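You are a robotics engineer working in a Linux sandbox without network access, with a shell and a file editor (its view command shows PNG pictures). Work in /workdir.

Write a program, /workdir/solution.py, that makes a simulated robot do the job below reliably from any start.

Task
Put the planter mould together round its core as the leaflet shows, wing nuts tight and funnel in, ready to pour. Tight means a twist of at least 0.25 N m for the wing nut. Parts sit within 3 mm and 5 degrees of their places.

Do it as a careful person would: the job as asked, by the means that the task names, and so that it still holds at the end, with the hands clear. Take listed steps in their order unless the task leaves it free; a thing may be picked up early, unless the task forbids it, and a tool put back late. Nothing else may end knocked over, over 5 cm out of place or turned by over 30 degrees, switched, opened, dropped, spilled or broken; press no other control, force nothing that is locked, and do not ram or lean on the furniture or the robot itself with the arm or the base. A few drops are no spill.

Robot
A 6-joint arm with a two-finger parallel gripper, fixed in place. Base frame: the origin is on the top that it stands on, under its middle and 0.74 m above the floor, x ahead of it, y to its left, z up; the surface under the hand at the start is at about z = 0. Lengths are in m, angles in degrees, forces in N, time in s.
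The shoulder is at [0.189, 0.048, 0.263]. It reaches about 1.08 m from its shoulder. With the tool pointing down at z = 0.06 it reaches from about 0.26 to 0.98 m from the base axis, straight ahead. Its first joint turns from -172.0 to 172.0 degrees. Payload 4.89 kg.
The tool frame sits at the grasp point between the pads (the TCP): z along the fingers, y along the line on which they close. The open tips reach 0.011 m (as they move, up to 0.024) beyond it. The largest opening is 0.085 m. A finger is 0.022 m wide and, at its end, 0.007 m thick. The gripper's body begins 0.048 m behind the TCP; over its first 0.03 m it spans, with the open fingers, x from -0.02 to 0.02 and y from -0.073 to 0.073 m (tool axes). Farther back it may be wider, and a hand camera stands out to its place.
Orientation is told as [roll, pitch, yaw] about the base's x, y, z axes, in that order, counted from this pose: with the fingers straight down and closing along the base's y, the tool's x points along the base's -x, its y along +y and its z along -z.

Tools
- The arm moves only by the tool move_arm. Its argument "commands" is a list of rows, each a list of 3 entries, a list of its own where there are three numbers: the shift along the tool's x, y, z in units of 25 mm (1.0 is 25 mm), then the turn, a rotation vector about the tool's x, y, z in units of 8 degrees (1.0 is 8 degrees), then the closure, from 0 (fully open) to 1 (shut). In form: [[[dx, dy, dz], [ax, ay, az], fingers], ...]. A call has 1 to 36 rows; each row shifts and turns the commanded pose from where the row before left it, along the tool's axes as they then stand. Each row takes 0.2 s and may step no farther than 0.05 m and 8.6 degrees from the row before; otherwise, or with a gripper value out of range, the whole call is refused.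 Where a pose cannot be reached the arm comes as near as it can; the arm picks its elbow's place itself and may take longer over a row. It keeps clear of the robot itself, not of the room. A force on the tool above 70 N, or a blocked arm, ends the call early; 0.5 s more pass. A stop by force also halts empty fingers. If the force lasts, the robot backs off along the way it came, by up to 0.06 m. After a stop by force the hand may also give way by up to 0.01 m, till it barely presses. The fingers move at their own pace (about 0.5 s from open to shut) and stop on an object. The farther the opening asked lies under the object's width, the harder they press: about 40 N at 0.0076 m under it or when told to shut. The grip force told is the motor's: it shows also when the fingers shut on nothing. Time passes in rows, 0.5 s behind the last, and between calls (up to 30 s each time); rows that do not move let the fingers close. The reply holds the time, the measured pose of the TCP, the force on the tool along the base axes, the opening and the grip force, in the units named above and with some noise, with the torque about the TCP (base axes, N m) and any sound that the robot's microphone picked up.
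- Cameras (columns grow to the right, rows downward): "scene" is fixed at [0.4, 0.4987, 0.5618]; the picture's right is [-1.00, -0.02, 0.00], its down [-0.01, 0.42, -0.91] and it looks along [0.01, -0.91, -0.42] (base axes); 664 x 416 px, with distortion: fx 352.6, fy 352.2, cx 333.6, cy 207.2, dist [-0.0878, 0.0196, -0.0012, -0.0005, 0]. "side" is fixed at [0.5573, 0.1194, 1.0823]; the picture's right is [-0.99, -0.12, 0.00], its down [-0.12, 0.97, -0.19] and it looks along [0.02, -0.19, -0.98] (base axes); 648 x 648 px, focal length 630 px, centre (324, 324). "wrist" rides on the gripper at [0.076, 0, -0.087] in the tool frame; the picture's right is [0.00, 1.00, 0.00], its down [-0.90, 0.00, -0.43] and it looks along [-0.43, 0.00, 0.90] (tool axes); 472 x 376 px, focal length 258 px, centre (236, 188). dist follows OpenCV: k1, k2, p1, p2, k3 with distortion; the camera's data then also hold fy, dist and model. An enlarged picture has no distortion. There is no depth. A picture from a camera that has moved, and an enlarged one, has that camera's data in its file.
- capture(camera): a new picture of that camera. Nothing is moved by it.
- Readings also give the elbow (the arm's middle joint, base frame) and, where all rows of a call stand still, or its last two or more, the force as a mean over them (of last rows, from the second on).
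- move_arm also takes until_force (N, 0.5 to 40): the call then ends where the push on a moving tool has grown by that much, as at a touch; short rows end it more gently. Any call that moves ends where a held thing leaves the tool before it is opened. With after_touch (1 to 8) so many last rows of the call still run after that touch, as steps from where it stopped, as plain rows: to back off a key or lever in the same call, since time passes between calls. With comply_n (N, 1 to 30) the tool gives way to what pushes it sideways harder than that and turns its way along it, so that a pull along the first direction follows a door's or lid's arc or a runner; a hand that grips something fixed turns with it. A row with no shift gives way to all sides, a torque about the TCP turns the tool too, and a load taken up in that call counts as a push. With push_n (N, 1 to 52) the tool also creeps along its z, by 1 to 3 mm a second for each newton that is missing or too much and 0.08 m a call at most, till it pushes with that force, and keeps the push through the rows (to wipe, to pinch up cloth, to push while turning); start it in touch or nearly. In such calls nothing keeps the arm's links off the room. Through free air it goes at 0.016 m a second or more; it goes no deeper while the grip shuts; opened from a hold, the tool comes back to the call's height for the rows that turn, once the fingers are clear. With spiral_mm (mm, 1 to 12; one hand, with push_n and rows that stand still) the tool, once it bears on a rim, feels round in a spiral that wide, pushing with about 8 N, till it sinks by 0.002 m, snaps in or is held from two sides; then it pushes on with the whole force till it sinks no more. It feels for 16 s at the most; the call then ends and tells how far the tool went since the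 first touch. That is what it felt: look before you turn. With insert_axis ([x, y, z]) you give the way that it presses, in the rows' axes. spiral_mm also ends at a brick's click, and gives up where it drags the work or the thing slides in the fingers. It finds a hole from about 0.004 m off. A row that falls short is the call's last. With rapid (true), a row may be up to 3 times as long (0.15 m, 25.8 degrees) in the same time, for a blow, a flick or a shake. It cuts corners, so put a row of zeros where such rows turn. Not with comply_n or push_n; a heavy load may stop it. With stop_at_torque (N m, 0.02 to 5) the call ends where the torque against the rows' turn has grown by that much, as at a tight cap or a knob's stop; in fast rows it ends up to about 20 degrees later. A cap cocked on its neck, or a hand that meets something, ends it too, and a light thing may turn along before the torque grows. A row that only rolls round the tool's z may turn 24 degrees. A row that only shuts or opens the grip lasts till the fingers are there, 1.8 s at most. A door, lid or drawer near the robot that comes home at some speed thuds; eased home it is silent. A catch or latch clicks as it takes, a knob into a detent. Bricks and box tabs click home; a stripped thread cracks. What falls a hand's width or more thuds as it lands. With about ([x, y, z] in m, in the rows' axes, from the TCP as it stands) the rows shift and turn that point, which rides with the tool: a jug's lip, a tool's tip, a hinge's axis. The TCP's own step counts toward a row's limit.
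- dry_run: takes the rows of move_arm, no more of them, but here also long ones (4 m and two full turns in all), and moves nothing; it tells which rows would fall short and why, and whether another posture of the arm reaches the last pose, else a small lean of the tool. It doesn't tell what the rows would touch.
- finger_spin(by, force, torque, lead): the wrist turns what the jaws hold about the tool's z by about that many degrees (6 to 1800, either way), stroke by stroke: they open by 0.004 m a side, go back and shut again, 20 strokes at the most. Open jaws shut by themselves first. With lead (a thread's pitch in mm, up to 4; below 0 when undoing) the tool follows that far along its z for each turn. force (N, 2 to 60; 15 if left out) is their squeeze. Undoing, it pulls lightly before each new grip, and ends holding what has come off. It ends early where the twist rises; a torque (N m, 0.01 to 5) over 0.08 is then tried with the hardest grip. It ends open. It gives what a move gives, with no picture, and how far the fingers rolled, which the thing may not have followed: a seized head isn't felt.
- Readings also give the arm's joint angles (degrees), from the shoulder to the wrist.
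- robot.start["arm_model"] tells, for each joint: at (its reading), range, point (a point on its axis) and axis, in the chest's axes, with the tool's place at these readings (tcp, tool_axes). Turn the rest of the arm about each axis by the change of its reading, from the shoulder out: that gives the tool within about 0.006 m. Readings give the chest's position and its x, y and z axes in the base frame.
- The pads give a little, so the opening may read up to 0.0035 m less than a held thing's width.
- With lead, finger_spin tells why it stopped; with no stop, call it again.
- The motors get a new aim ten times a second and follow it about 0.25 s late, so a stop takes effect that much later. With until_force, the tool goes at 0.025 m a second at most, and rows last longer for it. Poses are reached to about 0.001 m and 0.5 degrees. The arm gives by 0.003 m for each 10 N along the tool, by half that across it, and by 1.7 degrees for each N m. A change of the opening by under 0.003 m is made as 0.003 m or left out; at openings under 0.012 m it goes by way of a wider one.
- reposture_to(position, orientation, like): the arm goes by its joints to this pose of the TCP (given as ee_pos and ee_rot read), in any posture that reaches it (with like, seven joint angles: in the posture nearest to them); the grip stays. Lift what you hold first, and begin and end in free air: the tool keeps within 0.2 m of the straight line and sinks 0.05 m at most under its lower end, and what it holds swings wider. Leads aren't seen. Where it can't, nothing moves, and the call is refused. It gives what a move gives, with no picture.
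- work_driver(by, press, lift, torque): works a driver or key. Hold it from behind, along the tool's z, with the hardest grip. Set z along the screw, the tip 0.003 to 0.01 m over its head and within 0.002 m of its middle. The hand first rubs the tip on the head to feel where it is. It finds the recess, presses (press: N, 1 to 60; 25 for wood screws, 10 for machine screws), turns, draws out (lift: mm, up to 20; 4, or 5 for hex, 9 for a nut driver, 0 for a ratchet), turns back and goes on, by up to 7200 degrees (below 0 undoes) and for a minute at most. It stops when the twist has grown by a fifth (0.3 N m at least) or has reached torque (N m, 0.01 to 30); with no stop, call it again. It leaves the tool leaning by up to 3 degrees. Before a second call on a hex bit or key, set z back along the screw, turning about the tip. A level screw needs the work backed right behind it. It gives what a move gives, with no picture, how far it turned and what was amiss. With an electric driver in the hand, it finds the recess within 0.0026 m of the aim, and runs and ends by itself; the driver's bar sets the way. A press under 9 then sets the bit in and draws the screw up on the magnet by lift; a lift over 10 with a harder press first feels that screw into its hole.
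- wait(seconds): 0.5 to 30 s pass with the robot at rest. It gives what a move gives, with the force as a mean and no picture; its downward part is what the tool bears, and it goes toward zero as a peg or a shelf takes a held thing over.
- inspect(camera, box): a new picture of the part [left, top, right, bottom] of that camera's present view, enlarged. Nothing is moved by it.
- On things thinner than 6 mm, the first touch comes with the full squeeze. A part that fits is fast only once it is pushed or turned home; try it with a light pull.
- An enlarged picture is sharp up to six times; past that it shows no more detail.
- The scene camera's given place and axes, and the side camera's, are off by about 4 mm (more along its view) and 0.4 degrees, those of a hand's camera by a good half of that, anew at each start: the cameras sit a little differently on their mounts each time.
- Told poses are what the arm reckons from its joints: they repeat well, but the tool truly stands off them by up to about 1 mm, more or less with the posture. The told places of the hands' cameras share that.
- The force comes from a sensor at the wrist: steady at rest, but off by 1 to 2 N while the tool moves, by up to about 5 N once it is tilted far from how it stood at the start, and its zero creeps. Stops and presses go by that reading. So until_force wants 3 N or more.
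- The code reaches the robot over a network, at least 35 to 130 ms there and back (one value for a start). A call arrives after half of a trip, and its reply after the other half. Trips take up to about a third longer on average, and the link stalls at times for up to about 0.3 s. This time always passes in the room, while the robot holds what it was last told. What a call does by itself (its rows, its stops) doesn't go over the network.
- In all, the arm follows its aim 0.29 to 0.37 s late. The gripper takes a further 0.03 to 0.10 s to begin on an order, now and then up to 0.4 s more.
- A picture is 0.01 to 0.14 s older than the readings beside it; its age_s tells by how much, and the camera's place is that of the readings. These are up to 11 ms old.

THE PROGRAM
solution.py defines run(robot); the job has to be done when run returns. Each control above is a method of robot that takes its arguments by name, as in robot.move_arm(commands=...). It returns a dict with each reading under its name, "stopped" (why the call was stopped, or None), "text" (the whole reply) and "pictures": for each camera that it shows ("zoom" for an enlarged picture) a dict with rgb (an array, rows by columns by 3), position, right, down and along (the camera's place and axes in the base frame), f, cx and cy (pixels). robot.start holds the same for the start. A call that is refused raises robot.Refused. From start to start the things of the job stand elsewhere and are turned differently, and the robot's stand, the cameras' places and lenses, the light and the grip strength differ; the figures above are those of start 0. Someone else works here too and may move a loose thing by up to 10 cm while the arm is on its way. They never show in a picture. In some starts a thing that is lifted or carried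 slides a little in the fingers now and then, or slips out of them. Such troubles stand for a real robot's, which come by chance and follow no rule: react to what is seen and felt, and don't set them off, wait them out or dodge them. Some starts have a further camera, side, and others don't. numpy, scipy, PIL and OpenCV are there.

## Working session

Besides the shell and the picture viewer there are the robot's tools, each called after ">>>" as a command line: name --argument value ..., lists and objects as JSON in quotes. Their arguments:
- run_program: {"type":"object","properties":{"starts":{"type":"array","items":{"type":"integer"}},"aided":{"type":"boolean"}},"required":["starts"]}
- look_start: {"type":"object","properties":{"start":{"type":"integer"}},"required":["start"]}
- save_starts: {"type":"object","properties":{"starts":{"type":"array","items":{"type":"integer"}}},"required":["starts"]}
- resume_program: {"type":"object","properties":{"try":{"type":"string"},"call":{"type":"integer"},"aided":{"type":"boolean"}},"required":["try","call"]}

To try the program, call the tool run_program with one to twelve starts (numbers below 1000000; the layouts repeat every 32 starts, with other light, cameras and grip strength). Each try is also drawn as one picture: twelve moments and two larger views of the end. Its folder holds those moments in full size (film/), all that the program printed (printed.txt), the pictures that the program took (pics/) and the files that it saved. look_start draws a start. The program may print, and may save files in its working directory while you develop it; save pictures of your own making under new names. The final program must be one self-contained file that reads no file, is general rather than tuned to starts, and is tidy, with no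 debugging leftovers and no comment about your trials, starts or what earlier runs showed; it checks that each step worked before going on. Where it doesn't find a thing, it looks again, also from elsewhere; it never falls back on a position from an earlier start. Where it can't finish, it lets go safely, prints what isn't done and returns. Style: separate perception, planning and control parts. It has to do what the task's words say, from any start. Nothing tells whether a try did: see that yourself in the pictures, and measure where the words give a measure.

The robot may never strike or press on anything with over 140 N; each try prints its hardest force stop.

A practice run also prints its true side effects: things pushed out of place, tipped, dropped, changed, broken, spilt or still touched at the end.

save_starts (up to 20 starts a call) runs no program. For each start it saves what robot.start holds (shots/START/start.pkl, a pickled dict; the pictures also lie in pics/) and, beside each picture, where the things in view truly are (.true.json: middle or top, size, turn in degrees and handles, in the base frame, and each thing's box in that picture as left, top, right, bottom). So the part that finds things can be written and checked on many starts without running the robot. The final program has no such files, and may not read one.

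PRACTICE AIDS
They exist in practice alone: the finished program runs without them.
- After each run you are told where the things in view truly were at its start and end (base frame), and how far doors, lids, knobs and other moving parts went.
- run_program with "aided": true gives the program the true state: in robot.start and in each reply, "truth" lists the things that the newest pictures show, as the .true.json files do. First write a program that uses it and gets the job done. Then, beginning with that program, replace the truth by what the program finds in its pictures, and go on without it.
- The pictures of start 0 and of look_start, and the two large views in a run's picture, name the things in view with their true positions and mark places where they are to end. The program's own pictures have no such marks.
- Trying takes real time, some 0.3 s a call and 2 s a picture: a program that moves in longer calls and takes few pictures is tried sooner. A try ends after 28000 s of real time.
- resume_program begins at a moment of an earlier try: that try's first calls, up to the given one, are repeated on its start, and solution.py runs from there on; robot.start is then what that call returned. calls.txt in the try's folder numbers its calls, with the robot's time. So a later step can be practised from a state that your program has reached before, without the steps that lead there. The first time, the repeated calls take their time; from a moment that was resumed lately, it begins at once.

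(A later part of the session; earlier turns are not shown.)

```bash
cd /workdir && cat src/c2_recognition.py src/c3_world.py
```

```text
# ======================================================================================
# Perception: telling parts by their colour and outline
# ======================================================================================

def hidden_by(picture, parts):
    """The pixels that the hand, the robot's plinth or some parts take up."""
    mask = picture.hand_mask | widened(picture.mask_of(PLINTH.vertices[None]), 4)
    for part in parts:
        mask |= picture.cover(part)
    return mask


def blobs_of(picture, region, size=14 * MM):
    """The patches in a region that are not bare table and are large enough to be a part, largest first."""
    mask = cv2.morphologyEx((region & ~picture.bare).astype(np.uint8), cv2.MORPH_OPEN, np.ones((2, 2)))
    count, labels, stats, centres = cv2.connectedComponentsWithStats(mask)
    blobs = []
    for label in sorted(range(1, count), key=lambda label: -stats[label, cv2.CC_STAT_AREA]):
        place = picture.ground(centres[label], 0.0)
        if place is not None and stats[label, cv2.CC_STAT_AREA] > (size * picture.pixels_per_metre(place)) ** 2:
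            blobs.append(labels == label)
    return blobs


def evidence(picture, kind, hidden):
    """For each pixel: how much it speaks for a part of this kind, whether it shows, whether it has the kind's colour."""
    own = picture.coloured(kind.colour) & ~hidden
    return np.dstack([0.5 * own + 0.5 * (~picture.bare & ~hidden), ~hidden, own]).astype(np.float32)


def likeness(picture, part, hidden):
    """How well a part's silhouette matches the colours (0 to 1); None if too little of the part shows."""
    inside = picture.silhouette(part)
    around = widened(inside, 8 * MM * picture.pixels_per_metre(part.centre)) & ~inside
    maps = evidence(picture, part.kind, hidden)
    credit, shown, _ = maps[inside].sum(axis=0)
    if shown * picture.contains(picture.pixels(part.points[::5])).mean() <= 0.55 * inside.sum():
        return None
    return credit / (shown + maps[around, 2].sum())


def guesses(picture, kind, blob, hidden):
    """Slides the kind's silhouettes over a blob: (match, part) for each way that it may lie on the table."""
    pixel = np.argwhere(blob).mean(axis=0)[::-1]
    place = picture.ground(pixel, kind.centre[2])
    if place is None:
        return []
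    scale = min(1.0, 28 / (kind.radius * picture.pixels_per_metre(place)))
    size = np.rint(picture.size * scale).astype(int)
    maps = cv2.resize(evidence(picture, kind, hidden | ~widened(blob, 4)), size, interpolation=cv2.INTER_AREA)
    maps[..., 1] = cv2.resize((~hidden).astype(np.float32), size, interpolation=cv2.INTER_AREA)
    seam, found = int(8 * MM * picture.pixels_per_metre(place) * scale) + 1, []
    for rest in range(len(kind.rests)):
        height = apply(kind.rests[rest], kind.centre)[2]
        place = picture.ground(pixel, height)
        for yaw in range(0, kind.span(rest) or 1, 5 if kind.radius > 0.09 else 15):
            inside = picture.silhouette(Part(kind, kind.lying(rest, *place[:2], yaw)), scale)
            if not inside.any() or maps[..., 2].sum() < 0.12 * inside.sum():
                break
            around = widened(inside, seam) & ~inside
            x, y, w, h = cv2.boundingRect((inside | around).astype(np.uint8))
            kernels = [mask[y:y + h, x:x + w].astype(np.float32) for mask in (inside, inside, around)]
            credit, shown, spill = (cv2.filter2D(maps[..., k], -1, kernels[k], borderType=cv2.BORDER_CONSTANT)
                                    for k in range(3))
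            match = credit / (np.maximum(shown, 0.8 * inside.sum()) + spill)
            _, best, _, at = cv2.minMaxLoc(match)
            moved_to = picture.ground(pixel + (np.array(at) - (x + w // 2, y + h // 2)) / scale, height)
            if moved_to is not None:
                found.append((best, Part(kind, kind.lying(rest, *moved_to[:2], yaw))))
    return found


def play_of(part, distance, degrees):
    """The leeway of a loose part."""
    if part.stray:
        return leeway(*[0.6 * distance] * 3, *[0.6 * degrees] * 3)
    if abs(part.pose[2, 2]) > 0.999:
        return leeway(distance, distance, 0.7, 0, 0, degrees if part.kind.period else 0)
    return leeway(distance, distance, 0.7, 1.5, 1.5, degrees)


def recognise(picture, blob, hidden, others, kinds):
    """The part that explains a blob best as it lies on the table; None if none does."""
    found = sorted((guess for kind in kinds for guess in guesses(picture, kind, blob, hidden)), key=lambda g: -g[0])
    tried, fitted = [], []
    for match, part in found:
        if match < max(0.45, found[0][0] - 0.15) or len(tried) == 8:
            break
        if all(other.kind is not part.kind or gap(other.pose, part.pose)[1] > 20
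               or angle_between(other.pose[2, :3], part.pose[2, :3]) > 10 for other in tried):
            tried.append(part)
            fit = Fit([part], [picture], play_of(part, 3, 6), others)
            fitted.append(Part(part.kind, fit.poses[0]))
            fitted[-1].grade = fit.score * (likeness(picture, fitted[-1], hidden) or 0)
    return max(fitted, key=lambda part: part.grade, default=None)


# ======================================================================================
# Perception: finding a part that has come to lie in any attitude
# ======================================================================================

class Witness:
    """What a picture says of each point in space: for (1) or against (-1) a stray part of some kind being there."""

    def __init__(self, picture, kind, known):
        self.picture, (self.depth, nearest) = picture, picture.rendered(known)
        own, expected = picture.coloured(kind.colour), picture.bare & (nearest < 0)
        mute = hidden_by(picture, [])
        for number, part in enumerate(known):
            shown = nearest == number
            expected |= shown & picture.coloured(part.kind.colour)
            if shown.any() and (part.kind is LEAFLET or part.kind.colour in LOOKALIKES[kind.colour]):
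                mute |= widened(shown, 1 + 3 * MM * picture.pixels_per_metre(part.centre))
        self.traces = cv2.morphologyEx((own & ~mute).astype(np.uint8), cv2.MORPH_OPEN, np.ones((3, 3))) > 0
        self.image = cv2.GaussianBlur(self.traces - (expected & ~own & ~mute).astype(np.float32), (0, 0), 2)

    def places(self, region):
        """Roughly where the larger traces in a region are."""
        places = []
        for blob in blobs_of(self.picture, self.traces & region, 8 * MM):
            ray = unit(self.picture.rays(np.argwhere(blob).mean(axis=0)[::-1]))
            distance = min(np.percentile(self.depth[blob].clip(max=9), 25), -self.picture.eye[2] / ray[2])
            places.append(self.picture.eye + (distance - 0.02) * ray)
        return places

    def votes(self, points, pixels):
        column, row = np.moveaxis(np.clip(pixels + 0.5, 0, self.picture.size - 1).astype(int), -1, 0)
        shown = np.sum((points - self.picture.eye) ** 2, axis=-1) < (self.depth[row, column] + 2 * MM) ** 2
        return np.where(points[..., 2] < -2 * MM, -1, self.image[row, column] * (shown & self.picture.contains(pixels)))

    def merit(self, clouds, cell):
        """For each of some clouds of points, the sum of the votes over its silhouette, which is counted in cells."""
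        pixels = self.picture.pixels(clouds)
        cells = np.floor(pixels / (cell * self.picture.pixels_per_metre(clouds[0, 0]))).astype(int) % 32
        cells = cells[..., 0] + 32 * cells[..., 1] + 1024 * np.arange(len(clouds))[:, None]
        votes = self.votes(clouds, pixels)
        return np.sum(votes / np.bincount(cells.ravel())[cells] + 0.3 * np.minimum(votes, 0), axis=1)


def meeting_point(witnesses, place, radius):
    """The middle of the largest group of points near a place that two witnesses agree on; else that place."""
    cell, size = 4 * MM, np.array([60, 60, 45])
    cells = place * (1, 1, 0) + cell * (np.moveaxis(np.indices(size), 0, -1) - size * (0.5, 0.5, 0))
    weights = np.maximum(sum(witness.votes(cells, witness.picture.pixels(cells)) for witness in witnesses) - 1.2, 0)
    if weights.sum() < 3:
        return place
    peak = cells.reshape(-1, 3)[uniform_filter(weights, int(1.5 * radius / cell)).argmax()]
    weights *= np.linalg.norm(cells - peak, axis=-1) < 1.5 * radius
    return np.tensordot(weights, cells, 3) / weights.sum()


def stray_poses(witnesses, kind, middle):
    """Poses near a point in which a part of the kind covers the most traces and the least else, the best first."""
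    random, cell = np.random.default_rng(0), np.sqrt(kind.mesh.area / 280)
    points = surface_points(kind.rough, cell) - kind.centre
    turns, centres, merits = Rotation.random(600, random).as_matrix(), np.tile(middle, (600, 1)), np.zeros(600)
    for spread, keep in zip(np.geomspace(1, 0.12, 10), np.geomspace(900, 100, 10).astype(int)):
        best = np.argsort(-merits)[:keep]
        steps = random.normal(0, spread, (len(best), 10, 6)) * leeway(4, 4, 6, 9, 9, 9) * (np.arange(10) > 0)[:, None]
        turns = Rotation.from_rotvec(steps[..., 3:].reshape(-1, 3)).as_matrix() @ turns[best].repeat(10, axis=0)
        centres = (centres[best, None] + steps[..., :3]).reshape(-1, 3)
        merits = sum(witness.merit(points @ turns.transpose(0, 2, 1) + centres[:, None], cell) for witness in witnesses)
        best = merits.reshape(-1, 10).argmax(axis=1) + np.arange(0, len(merits), 10)
        turns, centres, merits = turns[best], centres[best], merits[best]
    return [frame(turns[k], centres[k]) @ shift(*-kind.centre) for k in np.argsort(-merits)]


def recognise_stray(witnesses, kind, known, middle):
    """The part of a kind that best explains what the witnesses show round a point."""
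    pictures, tried, fitted = [witness.picture for witness in witnesses], [], []
    for pose in map(kind.right_way_up, stray_poses(witnesses, kind, middle)):
        if len(tried) < 16 and not any(kind.alike(pose, other) for other in tried):
            tried.append(pose)
            for spread in (leeway(3, 3, 4, 8, 8, 8), leeway(1, 1, 1.5, 3, 3, 3)):
                fit = Fit([Part(kind, pose)], pictures, spread, known)
                pose = fit.poses[0]
            share = np.mean([colour_share(picture, Part(kind, pose), known) for picture in pictures])
            fitted.append(Part(kind, pose, fit.score * min(1.0, 0.5 + share), stray=True))
    most = max(part.grade for part in fitted)
    return next(part for part in fitted if part.grade > most - 0.03)


# ======================================================================================
# Perception: the map of the table and what is known to be on it
# ======================================================================================

class Floor:
    """A grid over the table top that tells what has been in view, what is bare and where something unknown stands."""

    CELL, HALF, CLUTTER_HEIGHT = 0.005, 1.3, 0.06

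    def __init__(self):
        steps = np.arange(-self.HALF, self.HALF, self.CELL)
        self.cells = np.stack(np.meshgrid(steps, steps, 0.0), axis=-1)[:, :, 0]
        self.seen, self.bare, self.foreign = np.zeros((3, len(steps), len(steps)), bool)
        self.outline = np.zeros((0, 2))

    def cells_of(self, picture, mask):
        pixels = picture.pixels(self.cells).astype(np.float32)
        return cv2.remap(mask.astype(np.uint8), pixels, None, cv2.INTER_NEAREST) > 0

    def at(self, mask, points):
        column, row = np.clip(np.rint((points[:, :2] + self.HALF) / self.CELL), 0, len(mask) - 1).astype(int).T
        return mask[row, column]

    def near(self, point, radius):
        return np.linalg.norm(self.cells[..., :2] - point[:2], axis=2) < radius

    def add_bare(self, picture):
        self.seen |= self.cells_of(picture, ~picture.hand_mask)
        self.bare |= self.cells_of(picture, ~widened(~picture.bare | picture.hand_mask, 1))
        self.foreign &= ~self.bare
        solid = cv2.morphologyEx(self.bare.astype(np.uint8), cv2.MORPH_OPEN, np.ones((9, 9))) > 0
        if solid.any():
            self.outline = cv2.convexHull(self.cells[solid, :2].astype(np.float32))[:, 0]

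    def add_foreign(self, picture, known):
        """Marks what a picture shows besides the known things; a lone patch on ground once bare is a newcomer."""
        self.foreign &= ~self.cells_of(picture, known & ~picture.hand_mask)
        region = self.region(picture) & ~known
        for blob in blobs_of(picture, region):
            cells = self.cells_of(picture, blob)
            if region[widened(blob, 2)].all() and np.sum(cells & ~self.bare) < 0.2 * cells.sum():
                self.bare &= ~cells
            self.foreign |= cells & ~self.bare

    def inside(self, margin):
        """The cells that lie some way inside the table's outline."""
        mask = np.zeros(self.bare.shape, np.uint8)
        if len(self.outline):
            cv2.fillConvexPoly(mask, np.rint((self.outline + self.HALF) / self.CELL).astype(np.int32), 1)
        return ~widened(mask == 0, margin / self.CELL)

    def region(self, picture):
        """The pixels in which something on the table may show."""
        cells = self.cells[self.inside(0.012) & self.cells_of(picture, np.ones_like(picture.bare))]
        if len(cells) < 3:
            return np.zeros_like(picture.bare)
        corners = cv2.convexHull(cells[:, :2].astype(np.float32))[:, 0]
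        return picture.mask_of(np.c_[corners, np.zeros(len(corners))][None])

    @property
    def occupied(self):
        return cv2.morphologyEx(self.foreign.astype(np.uint8), cv2.MORPH_OPEN, np.ones((3, 3))) > 0

    @property
    def frontier(self):
        """Where the table may go on, though no picture has shown it."""
        return widened(self.inside(0.03), 0.1 / self.CELL) & ~widened(self.seen, 2)

    def densest(self, mask, radius, near):
        """The middle of the largest group of a mask's cells, the nearer the better; None if the mask is all but empty."""
        mask = cv2.morphologyEx(mask.astype(np.uint8), cv2.MORPH_OPEN, np.ones((3, 3))) > 0
        if not mask.any():
            return None
        amount = cv2.blur(mask.astype(np.float32), (int(2 * radius / self.CELL),) * 2)[mask]
        best = self.cells[mask][np.argmax(np.sqrt(amount) / (0.3 + np.linalg.norm(self.cells[mask] - near, axis=1)))]
        group = self.cells[mask & self.near(best, radius)]
        middle = group.mean(axis=0)
        closest = group[np.argmin(np.linalg.norm(group - middle, axis=1))]
        return middle if np.linalg.norm(closest - middle) < 0.3 * radius else closest

    def clutter(self):
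        """Points that fill the room above whatever is unknown."""
        occupied = self.occupied
        top, sides = self.cells[::2, ::2][occupied[::2, ::2]], self.cells[occupied & widened(~occupied, 1)]
        return np.vstack([top + self.CLUTTER_HEIGHT * UP] + [sides + z * UP for z in np.linspace(0.01, self.CLUTTER_HEIGHT, 6)])

    def leaflets(self):
        """Where the leaflet may stand: a straight edge of its width parts bare table from hidden table there."""
        left, top, width, height = cv2.boundingRect(self.bare.astype(np.uint8))
        window = np.s_[top:top + height, left:left + width]
        bare, hidden = (mask[window].astype(np.float32) for mask in (self.bare, self.inside(0.01) & ~self.bare))
        half, found = LEAFLET.mesh.vertices[:, 0].max(), []
        steps = np.arange(-50, 51) * self.CELL
        for yaw in range(0, 360, 3):
            x, y, _ = apply(turn("z", -yaw), np.stack(np.meshgrid(steps, steps, 0.0), axis=-1)[:, :, 0]).transpose(2, 0, 1)
            along, beside = np.abs(x) < half, np.abs(np.abs(x) - half - 0.012) < 0.012
            front, flanks, edge, back = (mask / mask.sum() for mask in (
                along & (np.abs(y + 0.01) < 0.01), beside & (np.abs(y - 0.012) < 0.012),
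                along & (np.abs(y - 0.01) < 0.01), along & (np.abs(y - 0.07) < 0.05)))
            match = cv2.filter2D(bare, -1, 0.35 * front + 0.2 * flanks) + cv2.filter2D(hidden, -1, 0.2 * edge + 0.25 * back)
            _, peak, _, (column, row) = cv2.minMaxLoc(match)
            found.append((peak, shift(*self.cells[window][row, column]) @ turn("z", yaw)))
        poses = [pose for peak, pose in sorted(found, key=lambda entry: -entry[0]) if peak > 0.65]
        return [Part(LEAFLET, pose) for pose in distinct(poses, 0.1, 30, 5)]

    def wall(self, leaflet):
        """The table's edge behind the leaflet, as (normal, offset); it runs square to the longest true edge seen."""
        corners, beyond = cv2.approxPolyDP(self.outline, 0.008, True)[:, 0], ~widened(~self.seen, 4)
        edges = sorted(zip(corners, np.roll(corners, 1, axis=0)),
                       key=lambda edge: -np.linalg.norm(edge[1] - edge[0]) * self.at(beyond, np.linspace(*edge)).mean())
        skews = [wrap(heading(b - a) - heading(leaflet.pose[:3, 1]), 90) for a, b in edges[:3]]
        normal = (turn("z", next((skew for skew in skews if abs(skew) < 10), 0)) @ leaflet.pose)[:3, 1]
        return normal, np.max(leaflet.points @ normal)


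class World:
    """What is known to stand on the table: the leaflet, the plate with what is seated on it, and the loose parts.

    `seated` maps the filled seats to the parts' places on the plate. A part that has been put into the mould is
    `on_trial`, as (seat, place), till it has been seen to sit right. One that has got away is `lost` till it is found.
    """

    def __init__(self):
        self.floor, self.wall = Floor(), (np.array([1.0, 0.0, 0.0]), 9.0)
        self.leaflet, self.plate, self.plate_lost = None, None, True
        self.seated, self.loose, self.on_trial, self.lost = {}, [], None, None

    @property
    def mould(self):
        if self.plate is None:
            return []
        return [self.plate] + [Part(seat.kind, self.plate.pose @ place) for seat, place in self.seated.items()]

    @property
    def newest(self):
        return self.on_trial and Part(self.on_trial[0].kind, self.plate.pose @ self.on_trial[1])

    @property
    def scattered(self):
        return [part for part in (self.leaflet, *self.loose) if part is not None]

    def things(self, but=None):
        return [part for part in self.scattered + self.mould if part is not but]

    def accept(self, place):
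        self.seated[self.on_trial[0]], self.on_trial = place, None

    def loose_of(self, kind):
        return [part for part in self.loose if part.kind is kind]

    def forget_loose(self):
        for part in self.loose:
            self.floor.foreign |= self.floor.near(part.centre, 0.02)
        self.loose = []

    def clouds(self, but=None):
        return [self.floor.clutter()] + [part.points for part in (*self.things(but), self.newest, self.lost) if part]

    def locate_mould(self, picture, in_front):
        spread = leeway(1.5, 1.5, 0.5, 0, 0, 0.5)
        self.plate_lost = not locate(self.mould, picture, spread, self.scattered + [in_front] * bool(in_front), about=self.plate.pose)
        return not self.plate_lost

    def place_leaflet(self, pictures):
        fits = [Fit([part], pictures, leeway(8, 6, 0, 0, 0, 1.5), self.loose)
                for part in ([self.leaflet] if self.leaflet else self.floor.leaflets())]
        if fits:
            self.leaflet = Part(LEAFLET, max(fits, key=lambda fit: fit.count * fit.score ** 2).poses[0])
            self.wall = self.floor.wall(self.leaflet)

    def observe(self, eyes, refit=()):
        """Takes a picture: forgets the parts that are gone from their places, and names what is not yet explained."""
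        picture = eyes.wide()
        for part in refit:
            locate([part], picture, play_of(part, 2, 2), self.things(but=part))
        self.floor.add_bare(picture)
        self.loose = [part for part in self.loose if not self._gone(picture, part)]
        self.plate_lost = self.plate_lost or self._gone(picture, self.plate)
        for blob in blobs_of(picture, self.floor.region(picture) & ~hidden_by(picture, self._sure())):
            if np.sum(blob & ~hidden_by(picture, self._sure())) > 0.3 * blob.sum():
                self._identify(eyes, picture, blob)
        self.floor.add_foreign(picture, hidden_by(picture, self._sure()))
        return picture

    def examine(self, eyes, part):
        """Takes a close look at a part and its neighbours; returns the part as it shows now, or None."""
        if part.stray:
            fit = Fit([part], [eyes.close(part.points)], play_of(part, 1, 1), self.things(but=part))
            if fit.score > 0.75 * part.grade:
                return part
        self.loose.remove(part)
        self.observe(eyes, [other for other in self.loose if np.linalg.norm(other.centre - part.centre) < 0.12 + other.kind.radius])
        return next((other for other in self.loose_of(part.kind) if np.linalg.norm(other.centre - part.centre) < 0.03), None)

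    def add_stray(self, part):
        self.loose.append(part)
        self.floor.foreign &= ~self.floor.near(part.centre, part.kind.radius + 0.02)

    def _sure(self):
        return self.scattered if self.plate_lost else self.things()

    def _gone(self, picture, part):
        match = likeness(picture, part, hidden_by(picture, self.things(but=part)))
        return match is not None and match < 0.5

    def _identify(self, eyes, wide, blob):
        pixels = np.argwhere(blob)[:, ::-1]
        picture = eyes.enlarged(pixels, 6 + 0.1 * np.ptp(pixels, axis=0).max())
        ratio = picture.f / wide.f
        placing = np.c_[ratio * np.eye(2), picture.centre - ratio * wide.centre]
        blob = cv2.warpAffine(widened(blob, 2).astype(np.uint8), placing, tuple(picture.size.tolist())) > 0
        for _ in range(4):
            hidden = hidden_by(picture, self._sure())
            rest = sum(blobs_of(picture, blob & ~hidden), np.zeros_like(blob))
            if not rest.any():
                return
            loaded = self.plate_lost and bool(self.seated)
            part = recognise(picture, rest, hidden, self._sure(), [PLATE] if loaded else KINDS[not self.plate_lost:])
            if part is None or part.grade < (0.25 if loaded else 0.3 if part.kind is NUT else 0.45):
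                return
            if part.kind is not PLATE:
                self.loose.append(part)
            elif not self._take_for_plate(part, picture):
                return

    def _take_for_plate(self, part, picture):
        """Takes a part for the plate, the same way round as before, if what is seated on the plate shows on it."""
        former, self.plate = self.plate, part
        if former and gap(former.pose, part.pose)[1] > 90:
            part.pose = part.pose @ turn("z", 180)
        if not self.locate_mould(picture, self.newest):
            self.plate = former
        return not self.plate_lost
```

```bash
cd /workdir && cat src/f_arm.py src/e1_space.py; cat dev/logger.py dev/dropper.py; cat whyplan.py t_plan.py plan_all.sh
```

```text
# ======================================================================================
# Control: the arm and its camera
# ======================================================================================

class Mishap(Exception):
    """A step went wrong in a way that looking again and another attempt may put right."""


class Missing(Exception):
    """The job cannot go on."""


class Arm:
    """Turns tool poses into rows, and keeps the latest readings. Its aim is the pose last commanded."""

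    def __init__(self, robot):
        self.robot, self.offset = robot, np.zeros(3)
        self.read(robot.start)
        self.aim, self.opening = self.pose, FULL_OPENING

    def read(self, reply):
        turned = Rotation.from_euler("xyz", reply["ee_rot"], degrees=True).as_matrix()
        self.pose = frame(turned, self.offset + reply["ee_pos"]) @ TOOL_DOWN
        self.force, self.torque = np.array(reply["ft_force"]), np.array(reply["torque"])
        self.width, self.joints = reply["width"], np.delete(reply["joint angles"], 2)
        return reply["stopped"]

    def follow(self, poses, **options):
        """Goes through the poses, one a row; returns why the arm stopped early, or None."""
        for first in range(0, len(poses), 36):
            way = [self.aim] + poses[first:first + 36]
            closure = float(np.clip(1 - self.opening / FULL_OPENING, 0, 1))
            steps = [inverse(a) @ b for a, b in zip(way, way[1:])]
            rows = [[(s[:3, 3] / 0.025).tolist(), (np.degrees(rotation_vector(s)) / 8).tolist(), closure] for s in steps]
            try:
                reply = self.robot.move_arm(commands=rows, **options)
            except self.robot.Refused as refusal:
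                raise Mishap(f"a move was refused: {refusal}")
            stopped = self.read(reply)
            if not stopped and ("out of reach" in reply["text"] or self._miss(way[-1]) > 8):
                stopped = "the arm fell short"
            if stopped:
                nearest = min((p for a, b in zip(way, way[1:]) for p in straight(a, b, 0.5 * MM, 0.5)), key=self._miss)
                self.aim = nearest if self._miss(nearest) < 1 else self.pose
                return stopped
            self.aim = way[-1]
        return None

    def _miss(self, pose):
        return np.linalg.norm(np.divide(gap(self.pose, pose), (2.5 * MM, 2.0)))

    def go(self, *poses, step=0.02, **options):
        """Goes straight from pose to pose."""
        return self.follow([p for a, b in zip([self.aim, *poses], poses) for p in straight(a, b, step)], **options)

    def travel(self, legs):
        for leg in legs:
            self._take_stock()
            stopped = self.follow(straight(self.aim, leg[0], 0.049, 8.5) + leg[1:])
            if stopped:
                raise Mishap(f"stopped on the way: {stopped}")
        self._take_stock()

    def _take_stock(self):
        """Rows add up on the commanded pose, so a free arm that stands well off its aim has had another aim."""
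        if max(np.divide(gap(self.pose, self.aim), (1.6 * MM, 0.75))) > 1:
            self.aim = self.pose

    def grip(self, opening):
        self.opening = opening
        return self.follow([self.aim])

    def settle(self, pose):
        """Steers the tool closely to a pose; returns why the arm stopped early, or None."""
        stopped = None
        for _ in range(3):
            if not stopped and max(np.divide(gap(self.pose, pose), (0.5 * MM, 0.5))) > 1:
                stopped = self.go(self.steered(pose), step=0.01)
        return stopped

    def steered(self, pose):
        """The pose to aim at so that the tool, which stands a little off its aim, arrives at the given one."""
        return frame((pose @ inverse(self.pose) @ self.aim)[:3, :3], pose[:3, 3] + self.aim[:3, 3] - self.pose[:3, 3])


class Eyes:
    """Takes pictures with the hand's camera."""

    def __init__(self, robot, arm):
        self.robot, self.arm, self.lens = robot, arm, np.zeros(7)
        self.sample = robot.capture(camera="wrist")["pictures"]["wrist"]
        self.mount = inverse(arm.pose) @ Picture(self.sample, self.lens, np.eye(4), arm.width).told

    def align(self, tools, pictures):
        """Finds the camera's mount, and the offset between the arm's readings and the pictures' told places."""
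        terms = np.vstack([np.c_[np.eye(3, 2), tool[:3, :3]] for tool in tools] + [0.1 * np.eye(2, 5)])
        places = np.concatenate([picture.told[:3, 3] - tool[:3, 3] for tool, picture in zip(tools, pictures)] + [[0, 0]])
        x = np.linalg.lstsq(terms, places, rcond=None)[0]
        turns = Rotation.from_matrix([(inverse(tool) @ picture.told)[:3, :3] for tool, picture in zip(tools, pictures)])
        self.mount = frame(turns.mean().as_matrix(), x[2:])
        self.arm.offset[:2] += x[:2]
        self.arm.aim = shift(*x[:2]) @ self.arm.aim

    def wide(self):
        return self._picture(self.robot.capture(camera="wrist")["pictures"]["wrist"])

    def close(self, points, margin=0.012):
        """A picture enlarged on some points and their surroundings."""
        view = Picture(self.sample, self.lens, self.mount, self.arm.width)
        view.told = self.arm.pose @ self.mount
        return self.enlarged(np.clip(view.pixels(points), 0, view.size), margin * view.pixels_per_metre(points.mean(axis=0)))

    def enlarged(self, pixels, margin):
        whole = np.array(self.sample["rgb"].shape[1::-1])
        share = np.max((np.ptp(pixels, axis=0) + 2 * margin) / whole)
        if share > 0.85:
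            return self.wide()
        size = np.rint(whole * max(share, 0.2))
        corner = np.clip(np.rint((pixels.min(axis=0) + pixels.max(axis=0) - size) / 2), 0, whole - size)
        reply = self.robot.inspect(camera="wrist", box=[int(v) for v in (*corner, *(corner + size))])
        return self._picture(reply["pictures"]["zoom"])

    def _picture(self, data):
        picture = Picture(data, self.lens, self.mount, self.arm.width)
        self.arm.pose = picture.tool
        return picture


# ======================================================================================
# Planning: free space and routes
# ======================================================================================

PLINTH_POINTS = surface_points(PLINTH, 12 * MM)
PLINTH_EDGES = np.vstack([np.linspace(*ends, 100) for ends in PLINTH.vertices[PLINTH.edges[PLINTH.crease]]])
POLE, POLE_RADIUS = np.array([-0.08, -0.17, 0.0]), 0.06


def distance_to_links(points, starts, ends, radii):
    """The least distance between some points and some capsules."""
    along = ends - starts
    lengths = np.sum(along * along, axis=1, keepdims=True)
    ahead = along @ points.T - np.sum(along * starts, axis=1, keepdims=True)
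    share = np.clip(ahead / lengths, 0, 1)
    squares = np.einsum("ij,ij->i", points, points) - 2 * starts @ points.T + share * (share * lengths - 2 * ahead)
    return np.min(np.sqrt(np.maximum(squares.min(axis=1) + np.sum(starts * starts, axis=1), 0)) - radii)


def distances_to_hand(points, opening):
    """For each box of the hand, its distance from the nearest of some points given in the tool frame."""
    low, high = hand_boxes(opening)[..., None]
    outside = np.maximum(np.abs(np.ascontiguousarray(points.T) - (low + high) / 2) - (high - low) / 2, 0)
    return np.sqrt(np.min(np.einsum("ijk,ijk->ik", outside, outside), axis=1, initial=1.0))


class Space:
    """What stands round the arm: a cloud of points, the table top, and the wall as (normal, offset)."""

    AMPLE, ELBOW_ROOM = 0.03, 0.02

    def __init__(self, kinematics, clouds, wall):
        self.kinematics, self.wall = kinematics, wall
        self.cloud = np.vstack([PLINTH_POINTS, PLINTH_EDGES, *clouds])
        self.tree = cKDTree(self.cloud)
        things = np.vstack(clouds + [np.array([[9.0, 0.0, 0.0]])])
        self.sparse = things[np.unique(np.floor(things / 0.015), axis=0, return_index=True)[1]]

    def room(self, joints, opening, load=None):
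        """The free room round the fingers, and round the rest of the hand, the arm and a load (tool-frame points)."""
        tool, links = self.kinematics.chain(joints)
        near = self.cloud[self.tree.query_ball_point(apply(tool, np.array([0.01, 0, -0.06])), 0.125)]
        corners = apply(tool, box_corners(*hand_boxes(opening)))
        hand = np.minimum(distances_to_hand(apply(inverse(tool), near), opening), corners[..., 2].min(axis=1))
        normal, offset = self.wall
        starts, ends, radii = (column[2:] for column in links)
        rest = [self.AMPLE, hand[2:].min(), offset - (corners @ normal).max(),
                distance_to_links(self.sparse, starts, ends, radii + self.ELBOW_ROOM),
                distance_to_links(PLINTH_POINTS, starts, ends, radii + 0.003),
                distance_to_links(POLE[None], starts[2:3] * (1, 1, 0), ends[2:3] * (1, 1, 0), 0.09),
                np.min(np.minimum(starts[:, 2], ends[:, 2]) - radii) - 0.01,
                np.min(offset - np.maximum(starts @ normal, ends @ normal) - radii) - 0.01,
                distance_to_links(corners.reshape(-1, 3), *(column[:5] for column in links)) - 0.005,
                distance_to_links(np.array([starts[-1], ends[-1]]), *(column[:4] for column in links)) - 0.055]
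        low, high = self.kinematics.swing(joints[1])
        outer = np.vstack([corners.reshape(-1, 3), ends[-3:]])
        rest += [(1 + min(joints[0] - low, high - joints[0])) * 5 * MM,
                 np.linalg.norm((outer - POLE)[:, :2], axis=1).min() - POLE_RADIUS]
        if load is not None:
            points = apply(tool, load)
            rest += [self.tree.query(points, distance_upper_bound=self.AMPLE)[0].min(), points[:, 2].min()]
        return min(hand[:2].min(), self.AMPLE), min(rest)

    def admits(self, pose, opening, margin):
        joints = self.kinematics.solve(pose)
        return joints is not None and min(self.room(joints, opening)) > margin


class Router:
    """Finds a short free way for the hand, and what it carries, through poses above the way's two ends."""

    LEVELS, CRUISE = (0.0, 0.03, 0.06, 0.09, 0.13, 0.18, 0.25, 0.35), 0.08

    def __init__(self, space, opening, load=None):
        self.space, self.kinematics, self.opening, self.load = space, space.kinematics, opening, load
        self.outline = np.vstack([*box_corners(*hand_boxes(opening)), *([] if load is None else [load])])

    def route(self, start, end):
        """The way's legs, each a list of poses, one a row; None if there is no way."""
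        nodes = [self.kinematics.solve(pose, margin=0, bend=0) for pose in (start, end)]
        if nodes[0] is None or nodes[1] is None:
            return None
        self.ends = [(pose[:3, 3], self._room(joints)) for pose, joints in zip((start, end), nodes)]
        nodes = np.array(nodes + [joints for pose in (start, end) for joints in self._above(pose)])
        poses = np.array([self.kinematics.chain(joints)[0] for joints in nodes])
        steps = poses[:, None, :3, 3] - poses[:, :3, 3]
        lengths = np.linalg.norm(steps, axis=2) / 0.046 + np.linalg.norm(nodes[:, None] - nodes, axis=2) / 25 + 4
        high = np.array([apply(pose, self.outline)[:, 2].min() >= self.CRUISE for pose in poses])
        steep = np.linalg.norm(steps[..., :2], axis=2) < 0.03 + np.abs(steps[..., 2])
        lengths *= steep | (high & high[:, None])
        ways = itertools.chain((self._shortest(nodes, lengths.copy(), margin) for margin in (0.018, 0.008, 0.003)),
                               (self._explore(nodes, margin) for margin in (0.01, 0.003)))
        way = next(filter(None, ways), None)
        return way and [self._rows(a, b) for a, b in zip(way, way[1:])]

    def _above(self, pose):
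        """Joint angles for the pose raised, set upright, and drawn toward the middle of the arm's reach."""
        upright = swung(pose, pose[:3, 2], -UP)
        out = (pose[:3, 3] - self.kinematics.base) * (1, 1, 0)
        for level, share, turned in itertools.product(self.LEVELS, (0, 0.15, 0.4, 1), (pose, upright)):
            joints = self.kinematics.solve(shift(*(share * (unit(out) * 0.5 - out) + level * UP)) @ turned, 1.0, 8.0)
            if joints is not None and (turned is pose or gap(pose, upright)[1] > 3):
                low, high = self.kinematics.swing(joints[1])
                yield np.r_[np.clip(joints[0], low + 6, high - 6), joints[1:]]

    def _shortest(self, nodes, lengths, margin):
        """Takes the shortest way and checks it, striking out what is blocked and shunning its like, till one is free."""
        free = set()
        for _ in range(150):
            before, way = dijkstra(lengths, indices=1, return_predecessors=True)[1], [0]
            while before[way[-1]] >= 0:
                way.append(before[way[-1]])
            if way[-1] != 1:
                return None
            for a, b in [(a, a) for a in way[1:-1]] + list(zip(way, way[1:])):
                if (a, b) not in free and not self._leg_is_free(nodes[a], nodes[b], margin):
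                    lengths[[a, b]] *= 1.0 + 0.2 * (np.array([[a], [b]]) > 1) if a != b else 0
                    lengths[a, b] = lengths[b, a] = 0
                    lengths[:, [a, b]] = lengths[[a, b]].T
                    break
                free.add((a, b))
            else:
                return list(nodes[way])
        return None

    def _explore(self, nodes, margin):
        """Grows trees of free legs from the way's two ends, toward random postures, till they meet."""
        random, trees = np.random.default_rng(0), ([[nodes[0]]], [[nodes[1]]])
        for side in (0, 1) * 200:
            aim = np.clip(random.choice(nodes) + random.normal(0, 12, 6), nodes.min(axis=0), nodes.max(axis=0))
            branch = min(trees[side], key=lambda way: self._length(way[-1], aim))
            tip = branch[-1] + (aim - branch[-1]) * min(1.0, 12 / self._length(branch[-1], aim))
            if self._leg_is_free(branch[-1], tip, margin):
                trees[side].append(branch + [tip])
                facing = min(trees[1 - side], key=lambda way: self._length(way[-1], tip))
                if self._leg_is_free(tip, facing[-1], margin):
                    return self._shortened((branch + [tip] + facing[::-1])[::-1 if side else 1], margin)
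        return None

    def _shortened(self, way, margin):
        if len(way) < 3:
            return way
        ahead = next((k for k in range(len(way) - 1, 1, -1) if self._leg_is_free(way[0], way[k], margin)), 1)
        return way[:1] + self._shortened(way[ahead:], margin)

    @staticmethod
    def _length(a, b):
        """Roughly how many centimetres the hand goes between two postures."""
        return np.abs(b - a) @ (0.8, 0.8, 0.6, 0.4, 0.3, 0.12) + 1e-9

    def _room(self, joints):
        return min(self.space.room(joints, self.opening, self.load))

    def _leg_is_free(self, a, b, margin):
        count = 1 + int(self._length(a, b))
        for k in sorted(range(1, count + 1), key=lambda k: -(k & -k)):
            joints = a + (b - a) * k / count
            place = self.kinematics.chain(joints)[0][:3, 3]
            near_ends = [0.7 * room - 0.5 * MM + 0.25 * np.linalg.norm((place - at) * (1, 1, 0.1)) for at, room in self.ends]
            if self._room(joints) < min(margin, *near_ends):
                return False
        return True

    def _rows(self, a, b):
        count = 1
        while True:
            shares = np.arange(count + 1) / count
            shares -= 0.08 * np.sin(2 * np.pi * shares)
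            poses = [self.kinematics.chain(a + (b - a) * share)[0] for share in shares]
            excess = max(np.max(np.divide(gap(p, q), (0.046, 8.0))) for p, q in zip(poses, poses[1:]))
            if excess <= 1:
                return poses[1:]
            count = max(count + 1, int(count * excess))
import pickle,time,traceback,sys
from PIL import Image
np.set_printoptions(precision=2,suppress=True,linewidth=200)
LOG=open('log.txt','w'); N=[0]; T0=time.process_time(); SIM=[0.0]; CALLS=[0]
def log(*a): print('%4d %5.0f %4.0f'%(CALLS[0],SIM[0],time.process_time()-T0),*a,file=LOG,flush=True)
_print=print
def print(*a,**k):
    if 'file' in k: return _print(*a,**k)
    _print(*a); log('##',*a)
def dpose(A,B): return np.r_[(B[:3,3]-A[:3,3])*1e3,np.degrees(rotation_vector(B@inverse(A)))]
def where(p):
    r=min(range(len(p.kind.rests)),key=lambda r:angle_between(p.pose[2,:3],p.kind.rests[r][2,:3]))
    return '%s@%.0f,%.0f,%.0f y%.0f r%d'%(p.kind.name[:4],*(p.centre*1e3),heading(p.pose[:3,0]),r)
def snap(name,pic,parts,others=(),extra=None):
    im=pic.rgb.copy()
    try:
        if parts:
            P,n=visible_edges(pic,parts,others)
            if len(P):
                u=pic.pixels(P); d=pic.distance_to_edge(u,n)
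                for (x,y),e in zip(np.rint(u).astype(int),d): im[y,x:x+2]=(0,255,0) if e<1.6 else (255,0,255)
    except Exception as x: log('snap',repr(x))
    N[0]+=1; Image.fromarray(im).save('o%03d_%s.jpg'%(N[0],name),quality=88)
    pickle.dump(dict(png=cv2.imencode('.png',pic.rgb)[1],f=pic.f,centre=pic.centre,told=pic.told,tool=pic.tool,opening=pic.opening,lens=pic.lens.copy(),parts=[(p.kind.name,p.pose) for p in parts],others=[(p.kind.name,p.pose) for p in others],extra=extra),open('o%03d_%s.pkl'%(N[0],name),'wb'))
    return 'o%03d'%N[0]
FITS=[]
_Fit=Fit
class Fit(_Fit):
    def __init__(s,*a,**k):
        _Fit.__init__(s,*a,**k); FITS.append(s)
        if 'lens_spread' in k:
            log('calib %.2f'%s.score,dpose(s.parts[0].pose,s.poses[0]),s.lens_change*1e3)
_locate=locate
def locate(parts,picture,spread,others,about=None):
    FITS.clear(); before=[p.pose for p in parts]; ok=_locate(parts,picture,spread,others,about); who=sys._getframe(1).f_code.co_name.strip('_').replace('look_at_','')
    A=FITS[0].about
    log('  fit',snap(who,picture,parts,others,dict(before=before,spread=spread,about=about)),who,parts[0].kind.name[:4],'/'.join('%.2f'%f.score for f in FITS),'' if ok else 'FAIL',dpose(A,parts[0].pose@inverse(before[0])@A).round(1))
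    return ok
_recognise=recognise
def recognise(picture,blob,hidden,others,kinds):
    p=_recognise(picture,blob,hidden,others,kinds); g=p.grade if p else 0
    c=picture.ground(np.argwhere(blob).mean(0)[::-1],0)
    log('  rec',snap('rec',picture,[p] if p else [],others,dict(blob=np.packbits(blob),hidden=np.packbits(hidden))) if g>0.25 or SAVEALL else '-','%.2f'%g,where(p) if p else 'none at %s'%(None if c is None else (c[:2]*1e3).round()),'like %.2f'%(likeness(picture,p,hidden) or 0) if p else '')
    return p
SAVEALL=False
_stray=recognise_stray
def recognise_stray(witnesses,kind,known,middle):
    p=_stray(witnesses,kind,known,middle)
    log('  STRAY',[snap('stray',w.picture,[p],known,dict(middle=middle,kind=kind.name)) for w in witnesses][0],len(witnesses),'%.2f'%p.grade,where(p),'tilt %.0f'%angle_between(p.pose[:3,2],UP),'middle',(middle*1e3).round())
    return p
def wrapm(cls,name,before=None,after=None):
    f=getattr(cls,name)
    def g(s,*a,**k):
        if before: before(s,*a,**k)
        r=f(s,*a,**k)
        if after: after(s,r,*a,**k)
        return r
    setattr(cls,name,g)
def _read(s,r,reply):
    SIM[0]=reply['time_s']; s.text=reply['text']
wrapm(Arm,'read',after=_read)
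def _follow(s,r,poses,**k):
    snd=[l for l in s.text.split('\n') if 'sound' in l.lower() or 'heard' in l or 'microphone' in l]
    if r or k or snd or len(poses)==1 or len(poses)==3: log('   mv',len(poses),k or '','z%.1f'%(s.pose[2,3]*1e3),'off',dpose(s.aim,s.pose).round(1),'F',s.force.round(1),'Tz %.2f'%s.torque[2],'w%.1f'%(s.width*1e3),'q6 %.0f'%s.joints[5],'STOP '+r[:60] if r else '',*snd)
    if (r or s._miss(s.aim)>2) and not any(x in (r or '') for x in ('left the tool','torque grew','force on the tool changed')): log('   TEXT',' / '.join(l for l in s.text.split('\n') if not l.startswith(('time','ee_','ft_','torque','width','grip_','joint','chest','elbow')))[:400],'q',s.joints.round(),'want',(poses[-1][:3,3]*1e3).round()); pickle.dump(dict(poses=poses,pose=s.pose,joints=s.joints),open('stop%03d.pkl'%CALLS[0],'wb'))
wrapm(Arm,'follow',after=_follow)
def _obs(s,pic,*a,**k):
    log(' observed',snap('wide',pic,s.things(),(),dict(foreign=np.packbits(s.floor.foreign),bare=np.packbits(s.floor.bare))),'eye',(pic.eye*1e3).round(),'lost' if s.plate_lost else '','foreign',s.floor.occupied.sum(),'|',', '.join(where(p) for p in s.loose))
wrapm(World,'observe',after=_obs)
wrapm(World,'place_leaflet',after=lambda s,r,pics: log('leaflet',where(s.leaflet) if s.leaflet else None,'wall %.1f %.3f'%(heading(s.wall[0]),s.wall[1]),[snap('survey',p,s.things()) for p in pics] if not s.plate else ''))
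wrapm(Scout,'go_to_see',after=lambda s,r,t,d,**k: log(' see',(t*1e3).round(),d,r,'tilt %.0f'%angle_between(s.arm.pose[:3,2],-UP)))
wrapm(Scout,'sweep',before=lambda s,d,done,everywhere=False,kind=None: None if done() else log('sweep',d,everywhere))
wrapm(Scout,'stray_at',before=lambda s,k,p,but=None: log(' stray_at',k.name,(p*1e3).round(),'second look' if but else ''))
wrapm(Eyes,'align',after=lambda s,r,*a: log('align',s.arm.offset*1e3,s.mount[:3,3]*1e3))
wrapm(Job,'advance',before=lambda s,seat: log('== ADVANCE',seat.kind.name))
LAST=[None]
wrapm(Planner,'__init__',before=lambda s,sp,part,*a: LAST.__setitem__(0,part))
def _plan(s,r):
    if r is None:
        log(' plan NONE',s.effort); pickle.dump(dict(cloud=s.space.cloud,wall=s.space.wall,pose=s.start.pose,kind=LAST[0].kind.name,stray=LAST[0].stray,goals=[(g.pose,g.entry,g.tilt) for g in s.goals],spots=[t.pose[:2,3] for t in s.stages[::12][:3]]),open('plan%03d.pkl'%N[0],'wb'))
    else: log(' plan width %.0f slant %.0f tilt %.0f>%.0f'%(r[0].pinch.width*1e3,r[0].slant,*(angle_between((x.pose@r[0].tool)[:3,2],-UP) for x in (s.start,r[1]))),'final' if r[1].grasps is None else 'stage '+where(Part(r[0].kind,r[1].pose)),'effort',s.effort)
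wrapm(Planner,'first_transfer',after=_plan)
def _route(s,r,a,b):
    if r is None:
        log(' NO ROUTE',(a[:3,3]*1e3).round(),(b[:3,3]*1e3).round(),getattr(s,'ends',None) and [round(e[1]*1e3,1) for e in s.ends]); pickle.dump(dict(cloud=s.space.cloud,wall=s.space.wall,a=a,b=b,opening=s.opening,load=s.load),open('route%03d.pkl'%CALLS[0],'wb'))
wrapm(Router,'route',after=_route)
wrapm(Hand,'_lower',after=lambda s,r,seat,goal,h,f: log('  lowered',f,dpose(goal,s.part.pose).round(1)))
def _nutlook(s,r,seat):
    f=max(FITS[-6:],key=lambda f:f.score); log('  nut',snap('nut',f.pictures[0],[Part(NUT,f.poses[0])],s.world.things()),sorted(round(f.score,2) for f in FITS[-6:])[::-2].__repr__().replace('np.float64',''),dpose(seat.pose,r@turn('z',-heading(r[:3,0]))).round(1))
wrapm(NutDriver,'_look',after=_nutlook)
wrapm(NutDriver,'_pull_tight',after=lambda s,r,idle: log('  TIGHT',r,'%.2f'%(s.arm.torque[2]-idle)))
class Counting:
    def __init__(s,r): s.r=r; s.start=r.start; s.Refused=r.Refused
    def __getattr__(s,n):
        def f(**k):
            CALLS[0]+=1; return getattr(s.r,n)(**k)
        return f
_run=run
def run(robot):
    try: _run(Counting(robot))
    except Exception:
        log(traceback.format_exc()); _print('CRASH',traceback.format_exc()[-300:])
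    log('end')
import os,re
_n=int((re.findall(r'start(\d+)',os.getcwd()) or [0])[-1]); RNG=np.random.default_rng()
ORDER=[FOOT,CORE,SIDE,COLLAR,BAR,NUT,FUNNEL]
FOCUS=RNG.choice([0,1,1,2,2,2,3,4,5,5,6]); DROPS={}
log('focus',ORDER[FOCUS].name,os.getcwd())
_insert=Hand.insert
def truth_of(arm,kind):
    t=arm.robot.capture(camera='wrist').get('truth') or []
    return [x for x in t if x['name'].endswith(kind.name)]
def insert(s,seat,place):
    k=ORDER.index(seat.kind); n=DROPS.get(seat.kind,0)
    if k<FOCUS or n>=(4 if k==FOCUS else 2) or RNG.random()>(0.9 if k==FOCUS else 0.6): return _insert(s,seat,place)
    DROPS[seat.kind]=n+1
    high=max(s.OVER_STUDS-place[2,3],seat.entry+0.008); mode=RNG.choice(['way','high','low'])
    goal=s.world.plate.pose@place; back=unit((s.arm.pose[:3,3]-goal[:3,3])*(1,1,0))
    s._carry(shift(*(back*RNG.uniform(0.01,0.08)*(mode=='way')+RNG.normal(0,0.001,3)+UP*(seat.entry+0.008 if mode=='low' else high)))@goal)
    s.arm.grip(s.grasp.pinch.opening); s.arm.go(shift(z=0.05)@s.arm.aim); s.arm.grip(0)
    log('DROPPED',seat.kind.name,mode)
    if RECORD:
        aim=s.arm.aim; used=[]; names=[]; s.arm.opening=FULL_OPENING
        for _ in range(3):
            if s.scout.go_to_see(s.world.plate.pose[:3,3]+0.05*UP,0.3,used=used):
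                pic=s.eyes.close(apply(s.world.plate.pose,box_corners(np.array([[-.14,-.11,0]]),np.array([[.14,.11,.1]]))[0]),0); used.append(pic.eye)
                T=truth_of(s.arm,seat.kind)
                names.append(snap('drop',pic,[],s.world.things(),dict(kind=seat.kind.name,truth=T,goal=goal,seated=len(s.world.seated),wall=s.world.wall,clutter=s.world.floor.clutter())))
        L=inverse(s.world.plate.pose)
        log('RECORD',seat.kind.name,mode,names,[(tuple(int(v) for v in (apply(L,np.array(t['centre']))*1e3).round()),t.get('tilt')) for t in T])
        s.scout.travel(aim,FULL_OPENING); s.arm.grip(0)
    raise Mishap(f"the {seat.kind.name} slipped out of the fingers")
RECORD=True
Hand.insert=insert
Job.ATTEMPTS=8
_p=_print
def print(*a,**k):
    if 'file' in k: return _p(*a,**k)
    log('##',*a)
    if not str(a[0]).startswith('Trying'): _p(*a)
exec(open('dev/load.py').read())
from collections import Counter
def load_plan(f):
    s=int(f.split('start')[1].split('/')[0]); d=pickle.load(open(f,'rb')); K=Kinematics(start(s%32))
    sp=Space(K,[d['cloud']],d['wall']); part=Part(KIND[d['kind']],d['pose'])
    return sp,part,[Stop(*g) for g in d['goals']],d['spots']
if __name__=='__main__':
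  for f in sys.argv[1:]:
    sp,part,goals,spots=load_plan(f); t0=time.time(); pl=Planner(sp,part,goals,spots); r=pl.first_transfer()
    print(f,part.kind.name,(part.centre*1e3).round(),'up',part.pose[2,:3].round(2),'spots',np.round(spots,2).tolist(),'effort',pl.effort,'%.0fs'%(time.time()-t0),'shunned',len(pl.shunned),r and ('ok',r[0].pinch.width,r[0].slant,r[1].grasps is None))
    print('  pick',dict(Counter(why(sp,g,pl.start) for g in pl.start.grasps)))
    print('  goal',dict(Counter(why(sp,g,o) for g in grasps_of(part.kind,part.kind.rests[0]) for o in pl.goals)))
exec(open('dev/load.py').read())
from collections import Counter
def true_floor(parts,clouds,wall,K):
    fl=Floor(); pts=np.array([p.centre[:2] for p in parts],np.float32); hull=cv2.convexHull(pts)[:,0]
    fl.outline=hull; ins=widened(fl.inside(0),0.1/fl.CELL); fl.outline=cv2.convexHull(fl.cells[ins,:2].astype(np.float32))[:,0]; fl.bare=ins; return fl
for s in (map(int,sys.argv[1:]) if sys.argv[1:] else range(32)):
    K=Kinematics(start(s)); parts,clouds,wall=true_world(things(s)); fl=true_floor(parts,clouds,wall,K)
    plate=[p for p in parts if p.kind is PLATE][0]; out=[]; t0=time.time(); placed=[]
    for seat in leaflet_steps():
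            c=[p for p in parts if p.kind is seat.kind and p not in placed]
            if not c: out.append('none'); continue
            txt=''; part=c[0]
            for n in range(4):
                sp=Space(K,clouds+[p.points for p in parts if p is not part],wall); spots=free_spots(fl,sp,part,[])
                t1=time.time(); pl=Planner(sp,part,seat.goals(plate),spots); r=pl.first_transfer()
                if time.time()-t1>6: txt+='slow%.0f '%(time.time()-t1)
                if r is None:
                    txt+='FAIL(%s q%d sh%d spots%d) %s %s'%((part.centre[:2]*1e3).round(),pl.effort,len(pl.shunned),len(spots),dict(Counter(why(sp,g,pl.start) for g in pl.start.grasps)),dict(Counter(why(sp,g,o) for g in grasps_of(part.kind,part.kind.rests[0]) for o in pl.goals))); part.pose=seat.goals(plate)[0].pose; break
                g,goal=r; a=part.pose@g.tool; b=goal.pose@g.tool
                ta,tb=angle_between(a[:3,2],-UP),angle_between(b[:3,2],-UP)
                if goal.grasps is not None or ta>(31 if seat.kind is NUT else 21) or g.pinch.cost>30 or b[2,0]<-.3: txt+='%.0f>%.0f%s%s%s '%(ta,tb,'*'*(g.pinch.cost>30),'v'*int(b[2,0]<-.3),'s'*(goal.grasps is not None))
                part.pose=goal.pose
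                if goal.grasps is None: break
            placed.append(part)
            if txt: out.append(seat.kind.name[:4]+':'+txt)
    print(s,'%.0fs'%(time.time()-t0),'|'.join(out),flush=True)
(timeout 280 python3 t_plan.py $(seq 0 2 31) > o1.txt & timeout 280 python3 t_plan.py $(seq 1 2 31) > o2.txt; wait); sort -n o1.txt o2.txt | awk 'NF>2' | tr -d "'"; cat o1.txt o2.txt | wc -l
```

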